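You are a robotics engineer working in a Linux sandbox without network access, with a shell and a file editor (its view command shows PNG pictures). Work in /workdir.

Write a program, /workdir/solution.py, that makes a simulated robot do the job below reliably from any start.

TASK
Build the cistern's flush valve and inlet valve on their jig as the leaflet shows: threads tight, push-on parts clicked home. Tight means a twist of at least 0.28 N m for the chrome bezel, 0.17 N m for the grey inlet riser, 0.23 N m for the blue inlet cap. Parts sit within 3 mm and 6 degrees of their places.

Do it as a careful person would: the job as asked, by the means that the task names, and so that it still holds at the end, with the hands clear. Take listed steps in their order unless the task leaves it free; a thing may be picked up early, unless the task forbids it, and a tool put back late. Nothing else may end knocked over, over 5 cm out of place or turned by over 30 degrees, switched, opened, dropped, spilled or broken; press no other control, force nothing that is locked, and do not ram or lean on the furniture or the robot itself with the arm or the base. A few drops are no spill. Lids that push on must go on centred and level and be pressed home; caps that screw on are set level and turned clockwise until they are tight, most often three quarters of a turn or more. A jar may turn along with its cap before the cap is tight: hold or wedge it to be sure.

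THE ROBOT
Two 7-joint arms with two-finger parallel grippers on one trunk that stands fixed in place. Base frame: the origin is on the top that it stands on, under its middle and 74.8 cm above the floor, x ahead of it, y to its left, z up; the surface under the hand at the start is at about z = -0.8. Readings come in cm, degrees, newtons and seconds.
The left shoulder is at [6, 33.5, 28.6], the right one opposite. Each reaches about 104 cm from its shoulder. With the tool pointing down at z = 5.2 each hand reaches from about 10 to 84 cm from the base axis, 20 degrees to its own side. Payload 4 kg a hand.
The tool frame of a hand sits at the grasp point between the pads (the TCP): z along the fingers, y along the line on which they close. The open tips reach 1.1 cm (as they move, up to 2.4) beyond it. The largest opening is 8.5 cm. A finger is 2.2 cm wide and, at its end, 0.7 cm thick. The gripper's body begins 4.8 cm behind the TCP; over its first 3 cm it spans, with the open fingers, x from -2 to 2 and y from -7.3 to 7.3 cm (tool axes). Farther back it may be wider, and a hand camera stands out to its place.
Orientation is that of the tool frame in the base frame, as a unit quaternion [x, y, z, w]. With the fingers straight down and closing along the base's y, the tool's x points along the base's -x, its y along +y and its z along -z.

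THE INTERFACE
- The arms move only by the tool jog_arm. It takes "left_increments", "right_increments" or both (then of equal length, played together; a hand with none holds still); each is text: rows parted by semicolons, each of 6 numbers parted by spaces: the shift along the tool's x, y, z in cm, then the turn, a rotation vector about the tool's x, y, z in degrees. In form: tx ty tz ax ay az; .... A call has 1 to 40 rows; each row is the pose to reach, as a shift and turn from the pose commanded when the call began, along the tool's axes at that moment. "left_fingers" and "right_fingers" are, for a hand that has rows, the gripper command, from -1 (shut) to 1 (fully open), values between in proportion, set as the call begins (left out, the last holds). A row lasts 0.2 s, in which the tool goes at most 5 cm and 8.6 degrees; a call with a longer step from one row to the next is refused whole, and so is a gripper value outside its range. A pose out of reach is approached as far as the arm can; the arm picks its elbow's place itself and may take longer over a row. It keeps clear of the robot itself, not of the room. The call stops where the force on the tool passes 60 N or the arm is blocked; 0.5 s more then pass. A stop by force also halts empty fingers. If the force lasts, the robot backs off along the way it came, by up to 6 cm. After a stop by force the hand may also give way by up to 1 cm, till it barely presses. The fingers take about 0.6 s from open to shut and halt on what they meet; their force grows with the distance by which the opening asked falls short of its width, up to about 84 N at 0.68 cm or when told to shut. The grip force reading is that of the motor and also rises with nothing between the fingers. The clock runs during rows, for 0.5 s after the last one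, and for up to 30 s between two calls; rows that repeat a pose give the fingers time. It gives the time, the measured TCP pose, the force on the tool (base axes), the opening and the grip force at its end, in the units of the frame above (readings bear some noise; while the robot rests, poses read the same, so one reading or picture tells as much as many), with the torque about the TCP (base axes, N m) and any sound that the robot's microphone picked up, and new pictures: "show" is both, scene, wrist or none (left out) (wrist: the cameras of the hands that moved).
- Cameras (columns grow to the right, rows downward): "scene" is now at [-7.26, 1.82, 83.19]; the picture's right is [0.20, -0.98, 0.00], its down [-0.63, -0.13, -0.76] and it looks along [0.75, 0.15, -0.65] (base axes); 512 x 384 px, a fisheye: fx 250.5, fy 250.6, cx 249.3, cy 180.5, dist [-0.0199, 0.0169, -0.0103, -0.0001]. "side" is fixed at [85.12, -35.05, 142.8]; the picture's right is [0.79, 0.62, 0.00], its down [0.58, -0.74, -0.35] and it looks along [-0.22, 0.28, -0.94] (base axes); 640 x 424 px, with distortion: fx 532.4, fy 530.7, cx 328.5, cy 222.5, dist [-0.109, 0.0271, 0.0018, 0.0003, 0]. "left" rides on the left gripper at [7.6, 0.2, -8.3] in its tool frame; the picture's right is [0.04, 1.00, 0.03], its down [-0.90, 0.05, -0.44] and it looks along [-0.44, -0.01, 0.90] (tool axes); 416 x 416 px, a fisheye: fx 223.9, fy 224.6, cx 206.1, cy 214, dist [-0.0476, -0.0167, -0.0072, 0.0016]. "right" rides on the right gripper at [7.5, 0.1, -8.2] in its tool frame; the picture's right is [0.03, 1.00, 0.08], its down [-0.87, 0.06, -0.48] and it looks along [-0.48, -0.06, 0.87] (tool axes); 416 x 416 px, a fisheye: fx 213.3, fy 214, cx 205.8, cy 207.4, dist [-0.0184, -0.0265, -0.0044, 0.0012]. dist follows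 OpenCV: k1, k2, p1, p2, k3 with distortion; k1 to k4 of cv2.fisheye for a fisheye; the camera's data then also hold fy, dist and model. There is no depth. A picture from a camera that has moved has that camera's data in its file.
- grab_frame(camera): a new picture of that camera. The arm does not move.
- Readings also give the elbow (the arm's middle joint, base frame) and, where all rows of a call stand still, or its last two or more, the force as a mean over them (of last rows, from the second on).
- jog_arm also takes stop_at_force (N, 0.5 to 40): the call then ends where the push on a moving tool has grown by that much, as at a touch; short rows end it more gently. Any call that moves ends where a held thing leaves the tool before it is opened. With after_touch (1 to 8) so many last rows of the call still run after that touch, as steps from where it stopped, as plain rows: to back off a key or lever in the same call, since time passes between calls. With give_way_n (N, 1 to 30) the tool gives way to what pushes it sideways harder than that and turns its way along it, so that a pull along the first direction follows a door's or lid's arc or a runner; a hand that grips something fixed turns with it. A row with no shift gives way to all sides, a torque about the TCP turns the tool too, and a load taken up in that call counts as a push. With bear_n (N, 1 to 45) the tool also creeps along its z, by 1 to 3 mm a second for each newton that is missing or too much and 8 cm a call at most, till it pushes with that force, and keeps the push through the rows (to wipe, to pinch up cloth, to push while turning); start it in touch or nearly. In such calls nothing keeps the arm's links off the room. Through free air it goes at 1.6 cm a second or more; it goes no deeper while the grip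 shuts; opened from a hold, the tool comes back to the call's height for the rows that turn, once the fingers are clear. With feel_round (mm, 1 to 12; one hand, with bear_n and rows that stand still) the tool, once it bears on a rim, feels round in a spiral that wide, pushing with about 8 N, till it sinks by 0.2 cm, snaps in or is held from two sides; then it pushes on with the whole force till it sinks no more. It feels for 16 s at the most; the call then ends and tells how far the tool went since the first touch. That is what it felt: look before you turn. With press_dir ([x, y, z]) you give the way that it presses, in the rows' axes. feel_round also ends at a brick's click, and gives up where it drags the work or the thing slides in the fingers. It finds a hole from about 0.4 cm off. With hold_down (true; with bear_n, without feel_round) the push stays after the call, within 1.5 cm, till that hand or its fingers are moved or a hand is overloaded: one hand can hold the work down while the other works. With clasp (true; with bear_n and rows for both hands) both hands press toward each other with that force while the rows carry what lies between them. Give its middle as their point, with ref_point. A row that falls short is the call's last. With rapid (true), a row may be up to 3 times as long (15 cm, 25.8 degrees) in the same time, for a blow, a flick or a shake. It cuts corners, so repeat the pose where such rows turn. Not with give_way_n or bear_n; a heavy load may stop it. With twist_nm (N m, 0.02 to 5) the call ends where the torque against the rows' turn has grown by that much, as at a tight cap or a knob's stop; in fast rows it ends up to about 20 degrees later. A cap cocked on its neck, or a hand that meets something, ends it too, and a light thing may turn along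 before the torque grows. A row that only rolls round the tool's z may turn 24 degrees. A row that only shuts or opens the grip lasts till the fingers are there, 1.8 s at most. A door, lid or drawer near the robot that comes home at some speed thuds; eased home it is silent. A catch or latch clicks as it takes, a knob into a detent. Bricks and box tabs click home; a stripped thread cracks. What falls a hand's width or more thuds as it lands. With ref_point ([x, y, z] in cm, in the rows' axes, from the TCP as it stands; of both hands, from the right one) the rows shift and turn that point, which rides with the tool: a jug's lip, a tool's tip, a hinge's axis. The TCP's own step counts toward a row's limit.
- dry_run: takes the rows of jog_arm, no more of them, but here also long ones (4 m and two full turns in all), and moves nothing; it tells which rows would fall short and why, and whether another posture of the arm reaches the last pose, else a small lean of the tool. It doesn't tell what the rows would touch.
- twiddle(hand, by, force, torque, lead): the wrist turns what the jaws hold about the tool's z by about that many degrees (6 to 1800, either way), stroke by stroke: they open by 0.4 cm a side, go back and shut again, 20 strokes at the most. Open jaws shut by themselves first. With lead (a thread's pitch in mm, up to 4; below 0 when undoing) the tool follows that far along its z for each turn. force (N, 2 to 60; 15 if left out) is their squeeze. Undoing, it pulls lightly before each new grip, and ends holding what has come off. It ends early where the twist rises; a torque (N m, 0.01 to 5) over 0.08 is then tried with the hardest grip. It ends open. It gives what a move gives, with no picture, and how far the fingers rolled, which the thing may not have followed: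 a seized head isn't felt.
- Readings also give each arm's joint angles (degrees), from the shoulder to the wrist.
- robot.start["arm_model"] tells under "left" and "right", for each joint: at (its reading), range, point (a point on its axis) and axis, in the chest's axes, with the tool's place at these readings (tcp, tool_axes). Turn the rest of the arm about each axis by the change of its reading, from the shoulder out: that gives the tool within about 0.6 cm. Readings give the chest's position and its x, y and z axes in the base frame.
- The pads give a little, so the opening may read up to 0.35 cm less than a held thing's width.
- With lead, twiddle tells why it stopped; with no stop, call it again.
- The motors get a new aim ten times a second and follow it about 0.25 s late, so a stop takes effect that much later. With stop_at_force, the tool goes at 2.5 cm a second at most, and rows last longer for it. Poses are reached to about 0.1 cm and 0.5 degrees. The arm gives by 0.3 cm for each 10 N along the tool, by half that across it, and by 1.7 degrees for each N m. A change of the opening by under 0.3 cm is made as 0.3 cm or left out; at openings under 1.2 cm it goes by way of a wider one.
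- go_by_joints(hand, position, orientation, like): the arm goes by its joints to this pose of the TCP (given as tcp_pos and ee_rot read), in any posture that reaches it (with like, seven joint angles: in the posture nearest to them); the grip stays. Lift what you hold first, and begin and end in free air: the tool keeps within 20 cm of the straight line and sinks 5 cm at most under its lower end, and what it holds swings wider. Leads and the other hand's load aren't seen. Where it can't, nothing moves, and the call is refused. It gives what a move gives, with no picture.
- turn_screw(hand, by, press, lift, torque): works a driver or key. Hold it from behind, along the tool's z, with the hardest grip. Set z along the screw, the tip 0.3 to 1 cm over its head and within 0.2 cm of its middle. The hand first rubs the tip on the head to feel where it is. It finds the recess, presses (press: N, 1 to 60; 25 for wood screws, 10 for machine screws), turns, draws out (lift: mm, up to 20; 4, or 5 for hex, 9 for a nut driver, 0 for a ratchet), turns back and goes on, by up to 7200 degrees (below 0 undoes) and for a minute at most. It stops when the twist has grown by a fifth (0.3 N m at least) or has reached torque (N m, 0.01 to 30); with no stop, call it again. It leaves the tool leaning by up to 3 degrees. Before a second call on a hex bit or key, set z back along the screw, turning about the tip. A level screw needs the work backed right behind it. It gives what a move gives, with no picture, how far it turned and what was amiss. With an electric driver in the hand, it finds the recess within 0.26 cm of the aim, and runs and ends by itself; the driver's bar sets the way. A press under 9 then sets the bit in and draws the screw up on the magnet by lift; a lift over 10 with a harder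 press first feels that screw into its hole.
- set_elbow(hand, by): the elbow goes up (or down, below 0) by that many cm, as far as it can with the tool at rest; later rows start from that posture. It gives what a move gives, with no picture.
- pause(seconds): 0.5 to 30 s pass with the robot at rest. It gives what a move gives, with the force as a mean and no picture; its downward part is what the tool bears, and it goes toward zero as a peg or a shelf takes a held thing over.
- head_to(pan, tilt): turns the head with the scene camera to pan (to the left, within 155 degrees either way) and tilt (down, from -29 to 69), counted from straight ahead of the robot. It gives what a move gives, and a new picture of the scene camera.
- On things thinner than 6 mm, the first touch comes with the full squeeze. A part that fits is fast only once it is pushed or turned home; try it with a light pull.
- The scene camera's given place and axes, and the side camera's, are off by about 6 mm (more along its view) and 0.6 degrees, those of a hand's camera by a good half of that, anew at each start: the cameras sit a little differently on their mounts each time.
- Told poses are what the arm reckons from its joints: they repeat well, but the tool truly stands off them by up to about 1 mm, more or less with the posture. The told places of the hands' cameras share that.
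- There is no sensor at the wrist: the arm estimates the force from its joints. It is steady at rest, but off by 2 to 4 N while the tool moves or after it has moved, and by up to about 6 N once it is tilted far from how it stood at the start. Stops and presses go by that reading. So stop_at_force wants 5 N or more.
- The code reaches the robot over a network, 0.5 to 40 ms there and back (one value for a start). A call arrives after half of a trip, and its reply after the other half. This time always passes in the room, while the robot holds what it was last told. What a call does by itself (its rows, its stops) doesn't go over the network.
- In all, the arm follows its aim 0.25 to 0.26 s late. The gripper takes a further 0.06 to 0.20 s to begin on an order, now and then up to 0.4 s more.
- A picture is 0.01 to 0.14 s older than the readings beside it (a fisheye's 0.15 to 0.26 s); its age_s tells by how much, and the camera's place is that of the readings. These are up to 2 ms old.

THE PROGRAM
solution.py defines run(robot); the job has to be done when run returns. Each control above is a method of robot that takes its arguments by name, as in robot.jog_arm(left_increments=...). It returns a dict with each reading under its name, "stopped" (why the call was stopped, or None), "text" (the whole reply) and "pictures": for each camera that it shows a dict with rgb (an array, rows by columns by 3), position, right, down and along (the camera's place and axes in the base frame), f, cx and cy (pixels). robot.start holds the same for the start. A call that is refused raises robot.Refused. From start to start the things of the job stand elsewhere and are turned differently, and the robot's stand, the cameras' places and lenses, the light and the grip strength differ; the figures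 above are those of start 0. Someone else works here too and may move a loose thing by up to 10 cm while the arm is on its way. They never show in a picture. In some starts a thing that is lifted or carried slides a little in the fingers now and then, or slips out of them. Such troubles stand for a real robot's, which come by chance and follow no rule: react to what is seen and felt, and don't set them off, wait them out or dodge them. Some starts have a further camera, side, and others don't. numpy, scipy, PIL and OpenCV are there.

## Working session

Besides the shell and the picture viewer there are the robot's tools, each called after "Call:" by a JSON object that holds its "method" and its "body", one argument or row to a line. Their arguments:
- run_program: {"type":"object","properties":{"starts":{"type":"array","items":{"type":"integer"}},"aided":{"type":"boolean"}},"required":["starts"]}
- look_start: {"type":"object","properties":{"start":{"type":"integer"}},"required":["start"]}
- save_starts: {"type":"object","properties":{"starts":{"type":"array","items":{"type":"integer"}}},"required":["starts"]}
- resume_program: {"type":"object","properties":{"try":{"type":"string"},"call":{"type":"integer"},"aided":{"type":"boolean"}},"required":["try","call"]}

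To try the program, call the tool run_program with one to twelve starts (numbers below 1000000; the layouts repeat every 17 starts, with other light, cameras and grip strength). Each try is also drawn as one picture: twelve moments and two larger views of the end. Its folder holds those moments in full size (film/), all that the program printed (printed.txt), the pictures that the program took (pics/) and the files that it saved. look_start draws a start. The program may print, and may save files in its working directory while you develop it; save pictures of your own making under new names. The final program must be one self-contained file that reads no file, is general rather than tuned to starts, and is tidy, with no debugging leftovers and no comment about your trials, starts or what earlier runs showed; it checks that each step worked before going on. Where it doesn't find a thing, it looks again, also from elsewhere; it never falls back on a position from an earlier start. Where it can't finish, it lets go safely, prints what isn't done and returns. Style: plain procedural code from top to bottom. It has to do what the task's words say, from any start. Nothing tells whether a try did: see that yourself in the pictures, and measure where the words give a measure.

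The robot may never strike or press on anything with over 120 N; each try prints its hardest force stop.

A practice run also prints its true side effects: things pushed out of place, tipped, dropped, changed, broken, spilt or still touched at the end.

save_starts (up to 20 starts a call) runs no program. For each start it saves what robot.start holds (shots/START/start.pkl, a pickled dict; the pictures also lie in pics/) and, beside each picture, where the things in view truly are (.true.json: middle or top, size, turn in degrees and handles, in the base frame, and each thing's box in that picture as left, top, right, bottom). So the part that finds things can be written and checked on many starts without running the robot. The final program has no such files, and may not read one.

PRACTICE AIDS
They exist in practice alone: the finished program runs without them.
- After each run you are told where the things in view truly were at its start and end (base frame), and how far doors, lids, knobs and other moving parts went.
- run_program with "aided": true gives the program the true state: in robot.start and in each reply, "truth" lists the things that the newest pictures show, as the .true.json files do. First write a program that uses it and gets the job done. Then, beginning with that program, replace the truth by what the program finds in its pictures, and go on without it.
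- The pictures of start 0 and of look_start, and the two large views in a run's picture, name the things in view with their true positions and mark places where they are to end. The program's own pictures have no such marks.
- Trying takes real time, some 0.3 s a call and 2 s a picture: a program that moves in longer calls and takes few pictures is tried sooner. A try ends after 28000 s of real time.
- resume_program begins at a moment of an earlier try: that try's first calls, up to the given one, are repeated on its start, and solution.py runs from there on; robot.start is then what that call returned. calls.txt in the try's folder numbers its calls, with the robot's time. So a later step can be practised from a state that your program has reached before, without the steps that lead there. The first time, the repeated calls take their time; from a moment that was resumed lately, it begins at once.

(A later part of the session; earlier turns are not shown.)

```bash
cd /workdir/dev; cat mk.sh; wc -l p[0-9]*.py; cat p8_mount.py
```

```text
cd /workdir/dev; cat p[0-9]*.py "$@" > ../solution.py; python3 -m py_compile ../solution.py && echo built $(wc -l < ../solution.py)
   81 p0_head.py
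   48 p0b_shapes.py
   66 p1_arm.py
  298 p2_motion.py
  244 p3_see.py
  244 p4_room.py
  254 p5_parts.py
  229 p6_plan.py
  180 p7_handle.py
  287 p8_mount.py
  166 p9_run.py
 2097 total
# ---------------------------------------------------------------- mounting

# The parts that click home, with the openings at which the finger tips can press on their top rims.
CLICKING = {"seat": 3.8, "tower": 2.1, "ring": 2.8}

# The parts that screw on: how far over its home each one's thread takes, the twist (N m) that it needs,
# and the grip force with which it is turned.
THREADS = {"bezel": (0.55, 0.28, 24.0), "riser": (0.55, 0.17, 48.0), "cap": (0.5, 0.23, 50.0)}
SWEEP, TURN_STEP = 150, 25

# With these parts the finger tips land on a rim so far over the home, and the part drops the rest.
TIPS_LAND = {"gasket": 0.35, "seal": 0.6, "button": 0.65}


def proud(name):
    """How far over its home the part comes to rest before it is fastened."""
    return THREADS[name][0] if name in THREADS else 0.1 * (name in CLICKING)


def open_catches():
    """How many catches of the mounted parts have not been heard to click, or have sprung again."""
    return max(0, sum(name in CLICKING for name in world["mounted"]) - world["clicks"])


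def stack_on(boss):
    """The boss with all that is built on it, as a body whose origin is under the boss."""
    rings = [(0,) + ring[1:] for ring in JIG["rings"] if ring[0] == boss]
    rings += [(0, 0, low + HOMES[name][1], high + HOMES[name][1], inner, outer)
              for name in world["mounted"] if HOMES[name][0] == boss for low, high, inner, outer in RINGS[name]]
    return {"rings": rings, "boxes": []}


def sight_home(name, view, screens):
    """Where the part's home is in this view, going by the top of the stack that it goes on."""
    boss, height = HOMES[name]
    stack = stack_on(boss)
    top = max(ring[3] for ring in stack["rings"])
    stack["rings"] = [ring for ring in stack["rings"] if ring[3] > top - 4.0]
    pose = (from_body(world["jig"], [boss, 0, 0]), np.eye(3), world["scale"])
    pose = fit([view], stack, pose, (0.15, 0.15, 0.01, 0, 0, 0, 0), screens, reaches=(5, 4, 3, 2, 1.5))
    return {"foot": from_body(pose, [0, 0, height]), "axis": UP, "score": edge_score([view], stack, pose, screens)}


def insert(hand, position, axes, entry):
    """Lowers the load into its home. Where it lands on a rim instead, it is lifted and tried a little aside.

    The tries spread farther along the tool's x, where the camera is less sure.
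    The squeezed diaphragm may bind halfway down its short pin; that will do, for the cap takes it the rest.
    """
    offsets = [0.125 * ((a - 0.4) * level(0) + b * level(60)) for a in range(-5, 6) for b in range(-5, 6)]
    offsets.sort(key=lambda offset: np.hypot(offset[0] + 0.07, 1.4 * offset[1]))
    stages = ((entry - 0.5, 0.15), (1.0, 0.3), (-0.6, 0.15))
    glide(hand, position + (entry + 0.4) * UP, axes, step=1.5)
    for count, offset in enumerate(offsets[:32]):
        glide(hand, np.r_[(position + axes @ offset)[:2], aim_of(hand)[0][2]])
        if all(creep(hand, position[2] + height, step) for height, step in stages):
            raise Trouble("it finds no seat")
        slack = min(0.22 + 0.015 * count, 0.38) if world["held"][hand]["name"] == "diaphragm" else 0.38
        if pose_of(hand)[0][2] < position[2] + slack:
            return
        back_off(hand, pose_of(hand)[0][2] + 0.25)
    raise Trouble("it does not go in")


def at_home(name, views, above):
    """The part's place if the views show it so far above its home, by outline and colour. Or None.

    The bare boss has much the gasket's outline, so the gasket has to show its colour all round.
    """
    screens, body, home = screens_for(name), body_of(name), home_of(name)
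    home["foot"] += above * UP
    pose = fit(views, body, pose_from(home), (0.15, 0.15, 0.1, 1.5, 1.5, 0, 0), screens)
    part = {"foot": pose[0], "axis": pose[1][:, 2]}
    shown = colour_share(name, part, views, [view["free"] for view in views])
    share = colour_share(name, part, views, [likeness(view, name) for view in views]) / max(shown, 0.3)
    part["score"] = edge_score(views, body, pose, screens) * (share > 0.8 if name == "gasket" else min(1, 2.5 * share))
    centred = np.linalg.norm(pose[0] - home["foot"]) < 0.45 and angle_between(part["axis"], UP) < 6
    return part if centred and part["score"] > 0.27 else None


def settle_gasket(hand, rim):
    """Helps a gasket home that clings to a finger or lies askew. At rim, the finger tips touch the boss.

    The shut fingers are dipped into the boss, which strips the gasket off; then they nudge it to the middle.
    """
    above, axes = aim_of(hand)
    for _ in range(2):
        part = at_home("gasket", [look(hand)], 0.0)
        if part and part["score"] > 0.55:
            return
        glide(hand, rim + 1.0 * UP, width=0.3, step=1.5, hold=2)
        creep(hand, rim[2] - 0.9, 0.3)
        glide(hand, rim + 0.2 * UP)
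        set_fingers(hand, 1.3)
        for way in range(0, 720, 90):
            glide(hand, rim + 0.2 * UP + (shape("gasket")[0, 2] - 1.62) * axes @ level(way))
        glide(hand, rim + 0.2 * UP)
        glide(hand, above, step=1.5)


def put_in(hand):
    """Takes the load to its home and lets it go there."""
    load = world["held"][hand]
    name, down = load["name"], plan_mounting(hand, load)
    if down is None:
        raise Trouble("the hand cannot take it to the jig as it holds it")
    travel(hand, down["position"] + down["rise"] * UP, down["axes"])
    view = look(hand)
    sight_load(hand, view)
    check_grip(hand)
    home = sight_home(name, view, [(body_of(name), pose_from(held_part(hand)))])
    position, axes = holding(load, home, down["axes"])
    above = proud(name) + TIPS_LAND.get(name, 0.0)
    position += above * UP
    if name == "bezel":
        # Held firmly as its thread takes, the bezel would lever the tower off its catch.
        glide(hand, position + 1.1 * UP, axes, step=1.5)
        creep(hand, position[2] + 0.3)
    else:
        insert(hand, position, axes, entry_height(name) - above)
        position = pose_of(hand)[0]
        back_off(hand, position[2] + 0.15 * (name == "gasket"))
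    release(hand, down["width"], 4.5)
    if name == "gasket":
        settle_gasket(hand, position)
    set_fingers(hand, 8.5)
    if not at_home(name, [look(hand)], proud(name)):
        raise Trouble("it does not sit as it should")
    world["parts"][name] = home_of(name)
    world["mounted"].append(name)
    draw_back()


def go_over(name, width, tips, sweep=0):
    """Takes a hand over a mounted part. Returns it and its pose with the finger tips so far over the part's foot.

    From there the wrist has room to turn clockwise by the sweep.
    """
    foot, rise = home_of(name)["foot"], length(name) - tips + 3.5
    load, plans = {"name": name, "width": width}, []
    for hand in HANDS:
        solids = [solid for solid in obstacles(hand) if np.linalg.norm((solid[0] - foot)[:2]) > 1]
        strokes = [stroke(hand, foot + (tips + tip_reach(width)) * UP, tool_axes(heading), rise, load, solids)
                   for heading in range(0, 360, 15)]
        for i in range(24):
            passed = [strokes[i - k] for k in range(sweep // 15 + 1)]
            if all(passed) and passed[0]["joints"][6] * world["arms"][hand]["sense"][6] < 160 - sweep:
                effort = np.abs(passed[0]["joints"] - joints_of(hand))
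                score = min(map(score_of, passed)) - effort[:6].max() / 100 - effort[6] / 900
                plans.append(dict(passed[0], score=score))
    if not plans:
        raise Trouble("no hand gets over it")
    hand, position, axes = (max(plans, key=score_of)[key] for key in ("hand", "position", "axes"))
    set_fingers(hand, 8.5)
    travel(hand, position + rise * UP, axes)
    return hand, position + sight_home(name, look(hand), ())["foot"] - foot, axes


def settle_seal():
    """Sees by its patch of colour that the seal lies in the middle of the seat.

    With one side on the rim, its other side catches in the bore; then it is pinched crosswise and lifted in.
    """
    width = 2 * shape("seal")[0, 3]
    hand, position, axes = go_over("seal", width, TIPS_LAND["seal"] + 0.05, SWEEP)
    view, grid = look(hand), plane_grid(position, 3.5, 0.1, home_of("seal")["foot"][2] + length("seal"))
    patch = grid[plane_map([view], [likeness(view, "seal")], grid) > 0.2]
    if len(patch) < 200:
        world["mounted"].remove("seal")
        raise Trouble("it is not in the seat")
    offset = (patch.mean(axis=0) - position) * [1, 1, 0]
    if np.linalg.norm(offset) > 0.3:
        axes = max(about("z", -np.arange(SWEEP)) @ axes, key=lambda way: abs(way[:, 0] @ offset))
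        glide(hand, position + offset + 2.0 * UP, axes, width=width + 1.8)
        glide(hand, position + offset, step=1.0)
        set_fingers(hand, width - GRIPS["seal"][3])
        for stop in (offset + 0.6 * UP, 0.6 * UP, 0.1 * UP):
            glide(hand, position + stop)
        for clearance in (0.3, 1.8):
            set_fingers(hand, width + clearance)
        raise Trouble("it lay askew and is checked again")


def bear_down(hand, position, axes, free, depth):
    """Aims deeper against what the tool rests on. The arm gives sideways, too; this keeps the push straight."""
    here, facing = pose_of(hand)
    aside = (0.7 * (position - here) + 0.025 * (force_on(hand) - free)) * [1, 1, 0]
    return shift(hand, aside - depth * UP, 0.7 * turn_of(axes @ facing.T))


def push_until_click(hand, position, axes, free):
    for _ in range(26):
        enough = not open_catches() or (force_on(hand) - free)[2] > 50
        if enough or bear_down(hand, position, axes, free, 0.2)["stopped"]:
            break


def press(name):
    """Presses on the part's rim with the finger tips, harder and harder, until all catches have clicked."""
    width = CLICKING[name] * world["scale"]
    hand, position, axes = go_over(name, width, length(name))
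    glide(hand, position + 2.0 * UP, axes, width=width, hold=2)
    glide(hand, position + 0.6 * UP, axes)
    free = force_on(hand)
    if creep(hand, position[2] - 0.8):
        raise Trouble("the fingers do not meet it")
    push_until_click(hand, position, axes, free)
    glide(hand, position + 0.8 * UP, axes, step=0.5)
    draw_back()


def push_tower():
    """Pushes the tower home by its wall, for a push on the parts on top of it does not close its catch."""
    width = 2 * shape("tower")[0, 3]
    hand, position, axes = go_over("tower", width, 8.0 * world["scale"])
    glide(hand, position, axes, width=width + 1.0, step=1.5)
    free = force_on(hand)
    set_fingers(hand, width - 1.0)
    push_until_click(hand, *pose_of(hand), free)
    shift(hand, 0.9 * (pose_of(hand)[0] - aim_of(hand)[0]))
    set_fingers(hand, width + 1.0)
    draw_back()


def turn_once(hand, free, width):
    """Turns what the fingers grip by one sweep, or until it resists, and opens them. Returns the twist at the end.

    A push is kept up until the fingers open, for a pull would draw the tower off its catch.
    """
    gripped, clockwise = pose_of(hand), world["arms"][hand]["sense"] * np.eye(7)[6]
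    for depth in (0.3, 0.25):
        bear_down(hand, *gripped, free, depth)
    joints = posture_for(hand, *aim_of(hand))
    for angle in range(TURN_STEP, SWEEP + 1, TURN_STEP):
        go_joints(hand, joints + angle * clockwise)
        if turn_of(pose_of(hand)[1] @ aim_of(hand)[1].T)[2] > 1.1 or open_catches():
            break
    shift(hand, 0.4 * (pose_of(hand)[0] - aim_of(hand)[0]))
    twist = twist_on(hand)
    set_fingers(hand, width)
    return twist - twist_on(hand)


def screw(name):
    """Turns the part clockwise, stroke by stroke. Returns whether it has borne well over the twist that it needs.

    The grip is so light that the pads slip before the thread can suffer. It grows while they slip too early.
    """
    (radius, tips), (_, needed, grip) = np.array(GRIPS[name][:2]) * world["scale"], THREADS[name]
    hand, position, axes = go_over(name, 2 * radius, tips + proud(name) / 2, SWEEP)
    glide(hand, position, axes, width=2 * radius + 1.0, step=1.5)
    squeeze, twists, tight = 0.55, [0.0] * 4, False
    while len(twists) < 20 and not tight and not open_catches():
        go_joints(hand, posture_for(hand, position, axes))
        free = force_on(hand)
        set_fingers(hand, 2 * radius - squeeze)
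        if abs(opening(hand) - 2 * radius) > 0.45 or grip_force(hand) < 5.0:
            set_fingers(hand, 2 * radius + 1.0)
            raise Trouble("the fingers do not hold it")
        position += 0.02 * (force_on(hand) - free) * [1, 1, 0]
        gripped_with = grip_force(hand)
        twists.append(turn_once(hand, free, 2 * radius + 1.0))
        tight = twists[-1] > 2 * needed + 0.05 or sorted(twists)[-4] > 1.15 * needed + 0.02
        if min(twists[-2:]) > 0.12 or len(twists) > 14:
            grip *= 1.35
        squeeze = min(1.3, squeeze + (grip - gripped_with) / 130)
    draw_back()
    return tight


def fasten(name):
    """Clicks a mounted part home or screws it tight, as it needs. A catch that has sprung is closed again."""
    if name == "seal":
        settle_seal()
    if open_catches() and name in CLICKING:
        press(name)
    if open_catches() and "tower" in world["mounted"]:
        push_tower()
    if not open_catches() and name in THREADS and not screw(name):
        raise Trouble("it is not tight yet")
    if open_catches():
        raise Trouble("a catch has not clicked home yet")
    if name in THREADS and not at_home(name, [look(world["retreat"][0])], 0.0):
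        world["mounted"].remove(name)
        raise Trouble("it does not sit as it should after the turning")
```

```bash
cd /workdir/dev; cat p9_run.py; cat p0_head.py
```

```text
# ---------------------------------------------------------------- the job

def views_of(spot, turn):
    """Pictures of a spot from three sides; where room is short, from other sides or by the other arm."""
    hands = sorted(HANDS, key=lambda hand: abs(np.linalg.norm((spot - world["arms"][hand]["shoulder"])[:2]) - 48))
    views = []
    for hand, sides in itertools.product(hands, ((-110, 0, 110), (-55, 55, 180))):
        if len(views) < 2:
            views += close_ups(hand, spot, [(turn + side, 20) for side in sides], 16)
    return views


def look_around(spot=None):
    """Pictures of a spot or of the whole bench, taken well above anything that may stand there.

    With each trouble they are taken from other sides.
    """
    fixtures, turn = world["fixtures"], 27 * len(world["shunned"]) % 70 - 27
    world["fixtures"] = fixtures + [block([45, 0, world["bench"]], np.eye(3), [60, 70, 12.5])]
    world["fixtures"] += [drum(foot, foot + 12 * UP, 6.0) for foot in (home_of(n)["foot"] for n in world["mounted"])]
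    try:
        for hand in HANDS:
            high = raised(hand, joints_of(hand), world["bench"] + 18.0)
            if high is not None and pose_of(hand)[0][2] < world["bench"] + 18.0:
                glide(hand, forward(hand, high)[2][0])
            set_fingers(hand, 8.5)
        views = [] if spot is None else views_of(spot, turn)
        return views if len(views) > 1 else views + overview("left", turn) + overview("right", turn)
    finally:
        world["fixtures"] = fixtures


def find_again(name):
    """Seeks a part round the place where it was last, and then all over the bench."""
    last = world["parts"].get(name)
    spot = None if last is None else np.r_[middle_of(name, last)[:2], world["bench"]]
    best = {"score": 0.0}
    for half in (14, 4):
        if spot is not None:
            views = look_around(spot)
            seated = name == world["next"] and at_home(name, views, proud(name) / 2)
            best = max(best, search(name, views, spot, half) or best, seated or best, key=score_of)
            if best is seated:
                world["parts"][name] = home_of(name)
                return world["mounted"].append(name)
        if best["score"] > 0.5 or half == 4:
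            break
        far = search(name, look_around(), world["jig"][0], 55)
        spot = far and middle_of(name, far)
    if best["score"] < 0.3:
        raise Trouble("the %s is not to be seen" % name)
    world["parts"][name] = best


def let_go(hand):
    load = world["held"][hand]
    release(hand, load["width"] + (-1.7 if load["name"] == "gasket" else 0.8), 0.5)


def free_hand(hand):
    """Gets rid of the load: sets it down if it is still held, or notes that it is lost."""
    load = world["held"][hand]
    if grips_load(hand):
        world["parts"].pop(load["name"], None)
        draw_back()
        set_down(hand, 0 if abs(load["axis"][2]) > 0.25 else LYING[load["name"]])
    else:
        let_go(hand)


def recover():
    """After trouble: empties the hands, draws them back and looks for the part that was being handled."""
    for hand in list(world["held"]):
        free_hand(hand)
    draw_back()
    if world["handled"] not in world["mounted"]:
        find_again(world["handled"])


def persist(step, name):
    """Repeats a step until it reports that it is done, and recovers from what goes wrong in it."""
    world.update(handled=name, shunned=[])
    troubles, sound = 0, name in world["parts"]
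    for _ in range(20):
        try:
            if not sound:
                recover()
            sound = True
            if step(name):
                return
        except Trouble as trouble:
            print("At the %s: %s." % (name, trouble))
            world["shunned"].append(world["posture"])
            troubles, sound = troubles + 1, False
            if troubles > 7:
                break
    raise Trouble("no way was found to deal with the %s" % name)


def confirm(name):
    """Takes a closer look at a part that the survey has not shown clearly."""
    if world["parts"][name]["score"] < 0.4:
        find_again(name)
    return True


def clear_jig_of(name):
    """Moves a part away that lies so near the jig that the valves would later hem it in."""
    hemmed_in = gets_hemmed_in(name)
    if hemmed_in:
        put_aside(name)
    return not hemmed_in


def build_in(name):
    """Mounts and fastens a part, or first stands it where it can be taken from above."""
    if name not in world["mounted"]:
        grip = None if parts_on(name) else plan_direct(name)
        if grip is None:
            put_aside(name)
            return False
        pick(grip)
        put_in(grip["hand"])
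    fasten(name)
    return True


def stand_clear():
    """Lets go of what is still held, on a free spot or else on what is under it, and takes both arms away."""
    for hand in list(world["held"]):
        try:
            free_hand(hand)
        except Trouble:
            if grips_load(hand):
                lower(hand, np.r_[pose_of(hand)[0][:2], world["bench"]])
            let_go(hand)
    draw_back()
    for hand in HANDS:
        park(hand)


def run(robot):
    world.clear()
    world.update({"robot": robot, "now": robot.start, "aims": {}, "held": {}, "parts": {}, "mounted": [],
                  "clicks": 0, "retreat": None, "posture": np.zeros(7), "shunned": [], "next": None,
                  "room": ROOM, "bench": -0.4, "scale": 0.97, "mounts": {hand: np.zeros(6) for hand in HANDS}})
    world["arms"] = {hand: measure_arm(hand) for hand in HANDS}
    to_do = list(HOMES)
    try:
        views = survey()
        for name in SEARCH_ORDER:
            part = search(name, views, world["jig"][0], 55)
            if part:
                world["parts"][name] = part
        for step, name in itertools.product((confirm, clear_jig_of), HOMES):
            persist(step, name)
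        while to_do:
            world["next"] = to_do[0]
            persist(build_in, to_do[0])
            print("The %s is in place." % to_do.pop(0))
    except Exception as trouble:
        print("Stopped: %s. Not done: %s." % (trouble, ", ".join(to_do)))
    try:
        stand_clear()
    except Trouble as trouble:
        print("The arms are not parked: %s." % trouble)
"""Builds the cistern's flush valve and inlet valve on their jig.

Lengths are in cm, angles in degrees, forces in N, all in the robot's base frame.
"""
import itertools

import cv2
import numpy as np
from scipy import ndimage
from scipy.spatial.transform import Rotation

HANDS = ("left", "right")
UP = np.array([0.0, 0.0, 1.0])

# What the program knows at the moment: robot, last readings, cameras, bench, jig, parts.
world = {}


class Trouble(Exception):
    """A step did not work."""


# ---------------------------------------------------------------- geometry

def unit(v):
    return v / (np.linalg.norm(v, axis=-1, keepdims=True) + 1e-12)


def wrap(angle):
    return (angle + 180.0) % 360.0 - 180.0


def about(axis, angle):
    """Rotation matrix, or a stack of them, about the axis 'x', 'y' or 'z'."""
    vector = np.eye(3)["xyz".index(axis)]
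    return Rotation.from_rotvec(np.multiply.outer(angle, vector), degrees=True).as_matrix()


def turned(vector):
    return Rotation.from_rotvec(vector, degrees=True).as_matrix()


def turn_of(matrix):
    return Rotation.from_matrix(matrix).as_rotvec(degrees=True)


def angle_between(a, b):
    return np.degrees(np.arctan2(np.linalg.norm(np.cross(a, b)), np.dot(a, b)))


def swing(a, b):
    """The smallest rotation that takes direction a to direction b."""
    pivot = np.cross(a, b)
    if np.linalg.norm(pivot) < 1e-9:
        pivot = np.cross(a, [0.6, 0.8, 0.0])
    return turned(unit(pivot) * angle_between(a, b))


def bearing(v):
    return np.degrees(np.arctan2(v[1], v[0]))


def level(angle):
    """The level direction with this bearing."""
    return np.array([np.cos(np.radians(angle)), np.sin(np.radians(angle)), 0.0])


def tool_axes(heading, lean=0.0):
    """Fingers down, the camera's side toward heading; a lean tips the fingers toward it."""
    return about("z", heading) @ np.diag([1.0, -1.0, -1.0]) @ about("y", lean)


def tip_reach(width):
    """How far the finger tips reach beyond the TCP at this opening."""
    return 2.45 - 5.715 * (1.0 - np.sqrt(1.0 - ((width / 2 - 0.55) / 5.715) ** 2))


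def other(hand):
    return "left" if hand == "right" else "right"
```

```bash
cd /workdir/dev; cat dbg.py; cat tw.py; cat mkres.py; cat r3.py; ls /workdir; ls /workdir/runs 2>/dev/null | tail -14
```

```text
import pickle, sys, time
N=[0]
def look(h, tag=None):
    tag = tag or sys._getframe(1).f_code.co_name.replace('_','')+'-'+str(world.get('handled',''))
    wait()
    r = world['robot'].grab_frame(camera=h)
    c = dict(r['pictures'][h]); c['hand'] = h; c['tag'] = tag; c['truth'] = r.get('truth')
    c['read'] = {k: v for k, v in world['now'].items() if k not in ('pictures', 'text', 'truth')}
    c['world'] = {k: v for k, v in world.items() if k not in ('robot', 'now', 'views')}
    pickle.dump(c, open('v%03d_%s.pkl' % (N[0], tag), 'wb')); N[0] += 1
    v=make_view(h,c); v['truth']={t['name']:t for t in (c['truth'] or [])}
    return v
snap=look
FULL={'gasket':'black base gasket','seat':'grey valve seat','seal':'red flush seal','tube':'white overflow tube','float':'blue float','tower':'white valve tower','bezel':'chrome bezel','ring':'teal ring button','button':'green centre button','riser':'grey inlet riser','cup':'black float cup','filter':'yellow inlet filter','diaphragm':'orange diaphragm','cap':'blue inlet cap'}
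np.set_printoptions(precision=2,suppress=True,linewidth=170)
def tail(r): return [l for l in r['text'].split('\n') if not l.startswith(('left','right','chest','head ','clock'))]
LOG=open('log.txt','w',buffering=1)
def log(*a): builtins.print(*a,file=LOG)
LIMIT=[3200]
_note=note
def note(r):
    world['now']=r
    fr=[]; f=sys._getframe(1)
    while f and len(fr)<5:
        fr.append(f.f_code.co_name); 
        if 'hand' in f.f_locals and len(fr)<4: world['lasthand']=f.f_locals['hand']
        f=f.f_back
    h=world.get('lasthand','left'); p,R=pose_of(h); L=world['held'].get(h)
    s=''
    if L and 'put_in' in fr+[f.f_code.co_name if f else '']: s='d%s'%np.round(p+R@L['foot']-home_of(L['name'])['foot'],2)
    log('   %s t%.0f %s'%('<'.join(n for n in fr if n not in('play','shift','run','<module>','w'))[:26],r['clock'],h[0]),p,s,'F',force_on(h),'Tz%.2f'%r[h+'_ft_torque'][2],'w',opening(h),r[h+'_gripper_force'],'e%s'%np.round((p-aim_of(h)[0])*100).astype(int),'STOP' if 'as much as was asked' in (r['stopped'] or '') else (r['stopped'] or '').split('hand): ')[-1][:110],('HEARD '+str(r['heard'])) if r.get('heard') else '')
    if r['clock']>LIMIT[0]: raise RuntimeError('dev time limit')
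    if r.get('heard'): world.setdefault('sounds',[]).append(r['heard'])
    return _note(r)
def tr(v,name,part=None):
    t=v['truth'].get(FULL[name])
    if t: log('  TRUTH',name,t['centre'],'tilt',t.get('tilt'),'yaw',t.get('yaw'),t.get('foot_top_z',t.get('top_z')),'h%.2f'%((t['centre'][2]-length(name)/2-world['bench'])/world['scale']), ('err %s'%(part['foot']+part['axis']*length(name)/2-t['centre'])) if part else '')
_sight=sight
def sight(name,views):
    e=world['parts'][name]; p=_sight(name,views); log(' sight',name,p['foot']-e['foot'],p['axis'],'score %.2f'%p['score']); tr(views[0],name,p); return p
_sight_load=sight_load
def sight_load(hand,view,**k):
    L=world['held'][hand]; f,a=L['foot'].copy(),L['axis'].copy(); s=_sight_load(hand,view,**k)
    log(' load',L['name'],L['foot'],'moved',L['foot']-f,(L['axis']-a)*57,'score %.2f'%s); tr(view,L['name'],held_part(hand)); return s
import builtins
def print(*a,**k):
    log('PRINT',*a)
    if 'is in place' not in str(a[0]): builtins.print(*a,**k)
_sight_home=sight_home
def sight_home(name,view,screens):
    h=_sight_home(name,view,screens); log(' home',name,h['foot']-home_of(name)['foot'],'score %.2f'%h['score']); return h
_at_home=at_home
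def at_home(name,views,above):
    h=_at_home(name,views,above); log(' at_home',name,*([h['foot']-home_of(name)['foot'],h['axis']*57,'score %.2f'%h['score']] if h else ['NO'])); views and tr(views[0],name,h); return h
_fasten=fasten
def fasten(name):
    _fasten(name); h=world['lasthand']
    log('DONE',name,world.get('sounds'),'t%.0f'%world['now']['clock']); world['sounds']=[]
import sys,re,glob
for d in sorted(glob.glob('/workdir/runs/%s_start*'%sys.argv[1])):
    L=open(d+'/log.txt').read().split('\n'); tw=[]; out=[]; snd=[]
    for a,b in zip(L,L[1:]):
        if 'set_fingers<turn_once' in b: tw.append(float(re.search(r'Tz(\S+)',a)[1])-float(re.search(r'Tz(\S+)',b)[1]))
        if 'HEARD' in b: snd.append(re.search('snap|pop|thud|crack|$',b)[0] or b[b.index('HEARD'):])
        if b.startswith('PRINT') and tw: out.append(b.split()[2 if 'in place' in b else 3][:5]+('' if 'in place' in b else '!')+' %d '%len(tw)+' '.join('%.2f'%t for t in tw[-(4 if 'in place' in b else 20):])); tw=[]
    print(d[-4:],' | '.join(out).replace('0.','.'),''.join(s[0] for s in snd))
# mkres.py RUN VIEWINDEX extra files: builds solution.py with the world as it was at that view
import sys,glob,pickle,base64,zlib
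run,k=sys.argv[1],int(sys.argv[2]); F=sorted(glob.glob(f'/workdir/runs/{run}/v*.pkl')); c=pickle.load(open(F[k],'rb'))
calls=[l.split()[0] for l in open(f'/workdir/runs/{run}/calls.txt') if 'grab_frame' in l][-len(F):]
src=''.join(open(f).read() for f in sorted(glob.glob('/workdir/dev/p[0-9]*.py')))+open('/workdir/dev/dbg.py').read()
src+='import base64,zlib\ndef restore(robot):\n    world.update({"aims":{},"clicks":0,"retreat":None,"next":None,"shunned":[],"posture":np.zeros(7)}); world.update(pickle.loads(zlib.decompress(base64.b64decode(%r))),robot=robot,now=robot.start)\n'%base64.b64encode(zlib.compress(pickle.dumps(c['world'])))
src+=''.join(open('/workdir/dev/'+f).read() for f in sys.argv[3:])
open('/workdir/solution.py','w').write(src); compile(src,'s','exec'); print(F[k],'call',calls[k])
def run(robot):
    restore(robot); world['room']=ROOM; world['next']='seal'
    world['parts']['seal']=home_of('seal'); world['mounted'].append('seal')
    for n in ('seal','tube','float'):
        world['next']=n; persist(build_in,n)
__pycache__
dev
pics
runs
shots
solution.py
start0
042_start1007
043_start1007
044_start1015
044_start1016
044_start1017
044_start1018
044_start1019
044_start1020
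044_start1021
044_start1022
044_start1023
044_start1024
044_start1025
044_start1026
```

```bash
cd /workdir/dev; cat p2_motion.py; cat p0b_shapes.py
```

```text
# ---------------------------------------------------------------- keeping clear of things

def hand_balls(width):
    """Balls (x, y, z, radius) in the tool frame that stand for fingers, gripper and cameras."""
    half, tip = width / 2, tip_reach(width)
    balls = [(8.3, 0, -10, 2.3), (5.3, 0, -11.5, 1.3), (-4.2, 0, -10, 2.6), (0, 0, -6.8, 2.0),
             (0, 0, -11.5, 3.9), (0, 0, -17, 4.7), (0, 0, -22, 4.7), (0, 0, -27, 4.9), (6.2, 0, -16, 2.5)]
    for s in (-1, 1):
        balls += [(x, s * (half + 0.37), tip - 0.37, 0.37) for x in (-0.75, -0.25, 0.25, 0.75)]
        balls += [(x, s * (half + 0.55), tip - back, 0.6) for x in (-0.55, 0.55) for back in (1.1, 1.9, 2.7)]
        balls += [(0, s * (half + 0.8), tip - 3.6, 1.1), (0, s * (half + 1.4), tip - 5.2, 1.7),
                  (0, s * (half / 2 + 3.4), -5.5, 1.9), (0, s * 5.5, -7.5, 2.0),
                  (0, s * 2.2, -6.8, 2.0), (6.2, s * 3.0, -16, 2.5)]
    return np.array(balls, float)


def part_balls(name, foot, axis):
    """Small balls all over a part's skin."""
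    points = [radius * level(angle) + z * UP for low, high, _, radius in shape(name)
              for z in np.linspace(low, high, int((high - low) / 2.5) + 2) for angle in range(0, 360, 45)]
    return np.c_[foot + np.array(points) @ swing(UP, axis).T, np.full(len(points), 0.2)]


def placed(balls, position, axes):
    """Tool-frame balls in the base frame, for one pose or a stack of poses."""
    centres = balls[:, :3] @ np.swapaxes(axes, -1, -2) + np.asarray(position)[..., None, :]
    radii = np.broadcast_to(balls[:, 3:], centres.shape[:-1] + (1,))
    return np.concatenate([centres, radii], axis=-1).reshape(-1, 4)


def limb_balls(hand, joints):
    elbow, wrist, _, _ = forward(hand, joints)
    shoulder = world["arms"][hand]["shoulder"]
    centres = np.vstack([elbow + s * (end - elbow) for end in (shoulder, wrist) for s in np.linspace(0, 1, 6)])
    return np.c_[centres, np.full(len(centres), 5.8)]


def block(centre, axes, half):
    return np.array(centre, float), axes, np.array(half, float), False


def drum(start, end, radius):
    start, end = np.array(start, float), np.array(end, float)
    half = np.array([radius, radius, np.linalg.norm(end - start) / 2])
    return (start + end) / 2, swing(UP, unit(end - start)), half, True


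def part_solids(name, foot, axis, margin=0.0):
    return [drum(foot + low * axis, foot + high * axis, radius + margin) for low, high, _, radius in shape(name)]


def parked(hand):
    """The posture in which an arm stands up over its own base, clear of the other arm and of the walls."""
    return np.array([-15.0 if hand == "left" else 15.0, 0, 0, 45, 0, 105, 0]) * world["arms"][hand]["sense"]


def obstacles(hand, ignore=(), mate_joints=None):
    """All that this hand has to keep clear of, but for the bench top. The other arm counts as parked."""
    solids = [drum([0, 0, -2], [0, 0, 17], 6.5), drum([-4, 0, 10], [-24, 0, 85], 6.0)]
    solids += world["fixtures"]
    for name, part in world["parts"].items():
        if name not in ignore:
            solids += part_solids(name, part["foot"], part["axis"], 0.15)
    mate = other(hand)
    shoulder = world["arms"][mate]["shoulder"]
    elbow, wrist, tcp, _ = forward(mate, parked(mate) if mate_joints is None else mate_joints)
    solids += [drum(shoulder * [1, 1, 0] - UP, shoulder, 6.0), drum(shoulder, elbow[0], 6.5),
               drum(elbow[0], wrist[0], 7.0), drum(wrist[0], tcp[0], 9.0),
               block(shoulder * [1, 1, 0], np.eye(3), [5.5, 5.5, 1.0])]
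    return solids


def gaps(balls, solids):
    """The distance of each ball from each solid, a row for each solid."""
    rows = []
    for centre, axes, half, is_round in solids:
        local = np.abs((balls[:, :3] - centre) @ axes)
        if is_round:
            local[:, 0], local[:, 1] = np.hypot(local[:, 0], local[:, 1]), 0.0
        over = local - half
        rows.append(np.linalg.norm(np.maximum(over, 0), axis=1) + np.minimum(over.max(axis=1), 0))
    return np.array(rows) - balls[:, 3]


def over_bench(balls):
    return (balls[:, 2] - balls[:, 3]).min() - world["bench"]


def arm_gaps(hand, joints, solids):
    """How near arm, hand and load come in these postures to each of the solids, and to the bench."""
    _, _, tcp, axes = forward(hand, joints)
    own = hand_balls(opening(hand))
    load = world["held"].get(hand)
    if load:
        own = np.vstack([own, part_balls(load["name"], load["foot"], load["axis"])])
    balls = np.vstack([placed(own, tcp, axes), limb_balls(hand, joints)])
    return np.r_[gaps(balls, solids).min(axis=1), over_bench(balls)]


# ---------------------------------------------------------------- moving

def note(reply):
    """Keeps the readings of a reply and counts the catches heard; a part that has left the hand is trouble."""
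    world["now"], heard = reply, str(reply.get("heard"))
    world["clicks"] += heard.count("snap") - heard.count("pop")
    for load in world["held"].values():
        if "left the tool" in (reply["stopped"] or ""):
            load["lost"] = True
            raise Trouble("the %s slipped out of the fingers" % load["name"])
    return reply


def pose_of(hand):
    now = world["now"]
    return np.array(now[hand + "_tcp_pos"], float), Rotation.from_quat(now[hand + "_ee_rot"]).as_matrix()


def joints_of(hand):
    return np.array(world["now"][hand + "_joint angles"], float)


def force_on(hand):
    return np.array(world["now"][hand + "_contact_force"], float)


def twist_on(hand):
    return world["now"][hand + "_ft_torque"][2]


def opening(hand):
    return world["now"][hand + "_width"]


def grip_force(hand):
    return world["now"][hand + "_gripper_force"]


def wait(seconds=0.5):
    return note(world["robot"].pause(seconds=seconds))


def aim_of(hand):
    """The pose last commanded, from which rows count. The tool stands a little off it, anew after each move."""
    return world["aims"].get(hand) or pose_of(hand)


def play(hand, rows, width=None, **options):
    """Plays rows of shifts and turns that are given in base axes."""
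    (position, axes), rows = aim_of(hand), np.asarray(rows, float)
    steps = np.c_[rows[:, :3] @ axes, rows[:, 3:] @ axes]
    options[hand + "_increments"] = "; ".join(" ".join("%.4f" % v for v in step) for step in steps)
    if width is not None:
        options[hand + "_fingers"] = float(np.clip(width / 4.25 - 1, -1, 1))
    try:
        reply = world["robot"].jog_arm(**options)
    except world["robot"].Refused as refusal:
        raise Trouble("a move was refused: %s" % refusal)
    world["aims"][hand] = None if reply["stopped"] else (position + rows[-1, :3], turned(rows[-1, 3:]) @ axes)
    return note(reply)


def shift(hand, by, turn=(0, 0, 0), step=3.0, hold=0, **options):
    """A straight move, in rows of at most step cm, with so many still rows at its end.

    Empty fingers that come off what they pressed on are stopped as if they had lost it, and go on.
    """
    count = int(np.clip(np.ceil(max(np.linalg.norm(by) / step, np.linalg.norm(turn) / 6.0)), 1, 40 - hold))
    share = np.r_[np.arange(1, count + 1) / count, np.ones(hold)]
    here, facing = aim_of(hand)
    reply = play(hand, np.outer(share, np.r_[by, turn]), **options)
    if "left the tool" in (reply["stopped"] or ""):
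        reply = glide(hand, here + by, turned(turn) @ facing, step=step, hold=hold, **options)
    return reply


def glide(hand, position, axes=None, **options):
    """A straight move to a pose."""
    here, facing = aim_of(hand)
    turn = np.zeros(3) if axes is None else turn_of(axes @ facing.T)
    return shift(hand, position - here, turn, **options)


def set_fingers(hand, width):
    return play(hand, np.zeros((2, 6)), width=width)


def trace(hand, goal):
    """Leads the tool by rows along the way that it takes on the straight line in joint space."""
    start = joints_of(hand)
    _, _, spots, frames = forward(hand, np.linspace(start, goal, int(np.abs(goal - start).sum() / 4) + 2)[1:])
    for first in range(0, len(spots), 40):
        here, facing = aim_of(hand)
        reply = play(hand, np.c_[spots - here, turn_of(frames @ facing.T)][first:first + 40], rapid=True)
        if reply["stopped"]:
            break
    return reply


def go_joints(hand, goal):
    """Goes along the straight line in joint space, in pieces."""
    start = joints_of(hand)
    pieces = int((np.abs(goal - start) / [50, 50, 50, 50, 50, 50, 140]).max()) + 1
    for joints in np.linspace(start, goal, pieces + 1)[1:]:
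        _, _, tcp, axes = forward(hand, joints)
        try:
            reply = world["robot"].go_by_joints(hand=hand, position=tcp[0].tolist(), like=joints.tolist(),
                                                orientation=Rotation.from_matrix(axes[0]).as_quat().tolist())
            world["aims"][hand] = None if reply["stopped"] else (tcp[0], axes[0])
        except world["robot"].Refused:
            reply = trace(hand, joints)
        if note(reply)["stopped"]:
            raise Trouble("the arm was stopped on its way: %s" % reply["stopped"])


def raised(hand, joints, height):
    """The posture that holds the tool as it is, but at least this high; drawn in if need be."""
    _, _, tcp, axes = forward(hand, joints)
    if tcp[0, 2] >= height:
        return joints
    inward = unit((world["arms"][hand]["shoulder"] - tcp[0]) * [1, 1, 0])
    for draw in (0, 3, 6, 10, 15, 20):
        posture = inverse(hand, np.r_[tcp[0, :2], height] + draw * inward, axes[0], joints)
        if posture is not None:
            return posture
    return None


def ways_between(hand, start, goal):
    """Lists of postures from start to goal: higher and higher, then also by way of the open middle."""
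    ways = [[start, raised(hand, start, height), raised(hand, goal, height), goal]
            for height in (-10, 12, 18, 24, 30, 36, 42, 50)]
    side = np.sign(world["arms"][hand]["shoulder"][1])
    middles = [inverse(hand, np.array([x, side * y, z]), tool_axes(0)) for x, y, z in ((42, 0, 40), (32, 8, 28))]
    return ways + [way[:2] + [np.r_[middle[:6], (start[6] + goal[6]) / 2]] + way[2:]
                   for middle in middles if middle is not None for way in ways]


def lack_of_room(hand, way, solids, wanted):
    """By how much the way comes nearer to the solids than wanted; without bound if it is not safe."""
    if any(stop is None for stop in way):
        return np.inf
    samples = np.vstack([np.linspace(a, b, int(np.abs(b - a).max() / 2.0) + 2) for a, b in zip(way, way[1:])])
    room = arm_gaps(hand, samples, solids)
    return (wanted - room).max() if np.all(room >= np.minimum(wanted, 0.6)) else np.inf


def sidestep(hand, joints, solids, wanted):
    """The posture a little aside and above from which the way up is clearest."""
    _, _, tcp, axes = forward(hand, joints)
    steps = [inverse(hand, tcp[0] + far * (level(way) + 0.7 * UP), axes[0], joints)
             for far in (2, 5) for way in range(0, 360, 45)]
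    steps = [joints] + [step for step in steps if step is not None]
    return min(steps, key=lambda step: lack_of_room(hand, [joints, step, raised(hand, step, 30)], solids, wanted))


def route(hand, goal):
    """Takes the arm to a posture by the first way that stays well clear of everything known, or else the clearest."""
    start = joints_of(hand)
    solids = obstacles(hand, mate_joints=joints_of(other(hand)))
    wanted = np.minimum(2.5, arm_gaps(hand, [start, goal], solids) - 0.25)
    least_lack, best_way = np.inf, None
    for aside in (False, True):
        ends = [sidestep(hand, end, solids, wanted) if aside else end for end in (start, goal)]
        for way in ways_between(hand, *ends):
            lack = lack_of_room(hand, [start] + way + [goal], solids, wanted)
            if lack < least_lack:
                least_lack, best_way = lack, [start] + way + [goal]
            if lack <= 0:
                break
        if best_way:
            break
    else:
        raise Trouble("there is no clear way for the %s arm" % hand)
    for a, b in zip(best_way, best_way[1:]):
        if np.abs(b - a).max() > 0.2:
            go_joints(hand, b)


def park(hand):
    if np.abs(joints_of(hand) - parked(hand)).max() > 12:
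        route(hand, parked(hand))


def posture_for(hand, position, axes):
    joints = inverse(hand, position, axes)
    if joints is None:
        raise Trouble("the %s hand does not reach %s" % (hand, np.round(position, 1)))
    return joints


def travel(hand, position, axes):
    """Takes the hand to a pose in free air, which is kept as the one to draw back to."""
    world["retreat"], world["posture"] = None, posture_for(hand, position, axes)
    park(other(hand))
    route(hand, world["posture"])
    world["retreat"] = (hand, position[2])


# ---------------------------------------------------------------- the things' shapes

# Each part as a stack of rings from its foot up: (low, high, inner radius, outer radius).
# All things share one size factor, which is measured on the jig.
RINGS = {
    "gasket": [(0, 0.7, 2.2, 2.87)],
    "seat": [(0, 3.0, 1.0, 1.75), (3.0, 3.8, 1.0, 2.9), (3.8, 4.4, 2.08, 2.4)],
    "seal": [(0, 0.7, 1.05, 1.97)],
    "tube": [(0, 1.6, 0.65, 0.95), (1.6, 1.9, 0.65, 1.7), (1.9, 10.4, 0.65, 0.95)],
    "float": [(0, 0.15, 1.08, 1.9), (0.15, 3.42, 1.08, 2.05), (3.42, 3.6, 1.08, 1.9)],
    "tower": [(0, 10.0, 2.5, 2.9), (10.0, 10.6, 1.05, 2.9), (10.6, 11.6, 1.05, 1.8)],
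    "bezel": [(0, 1.0, 1.85, 2.33), (1.0, 1.3, 0.42, 2.33), (1.3, 1.6, 0.42, 2.7), (1.6, 2.2, 2.38, 2.7)],
    "ring": [(0, 1.5, 1.07, 2.22)],
    "button": [(0, 2.5, 0, 0.32), (2.5, 4.8, 0, 0.97), (4.8, 5.0, 0, 0.82)],
    "riser": [(0, 1.2, 0.7, 1.0), (1.2, 2.2, 0.7, 1.55), (2.2, 5.7, 0.7, 1.0), (5.7, 6.35, 0.7, 1.55),
              (6.35, 13.2, 0.7, 1.0)],
    "cup": [(0, 0.15, 1.2, 2.37), (0.15, 3.8, 1.2, 2.55), (3.8, 4.0, 1.2, 2.37)],
    "filter": [(0, 1.8, 0, 0.62), (1.8, 2.7, 0, 0.98), (2.7, 3.3, 0, 0.26)],
    "diaphragm": [(0, 0.8, 0.34, 0.96)],
    "cap": [(0, 2.8, 1.1, 1.67), (2.8, 3.08, 0, 1.67), (3.08, 3.3, 0, 1.53)],
}

# The jig in its own frame: x from the flush boss to the inlet boss, y toward the leaflet.
# Rings are (x, y, low, high, inner, outer), boxes (x, y, low, high, half length, half width).
FLUSH_X, INLET_X = -4.5, 5.0
JIG = {"rings": [(FLUSH_X, 0, 0.8, 3.33, 1.85, 2.98), (FLUSH_X, 0, 3.33, 3.77, 1.85, 2.07),
                 (INLET_X, 0, 0.8, 3.33, 1.13, 1.87)],
       "boxes": [(0, 0, 0, 0.8, 9.0, 4.9)]}
RACK = {"rings": [], "boxes": [(0, 0, 0, 3.25, 6.35, 2.3), (0, 0, 0, 0.2, 8.7, 1.1)]}
SHEET = {"rings": [], "boxes": [(0, 15.2, -0.3, 0, 21.0, 15.2)]}
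# Half the length and half the depth of the bench's usable top, round the jig.
BENCH = np.array([63.0, 40.0])
# The fully open fingers' pads as the camera sees them, along the tool's y, z and x.
PADS = {"rings": [], "boxes": [(side * 4.64, -0.87, -1.1, 1.07, 0.29, 1.71) for side in (-1, 1)]}


def shape(name):
    return np.array(RINGS[name], float) * world["scale"]


def length(name):
    return shape(name)[-1, 1]


def body_of(name):
    return {"rings": [(0, 0) + ring for ring in RINGS[name]], "boxes": []}
```

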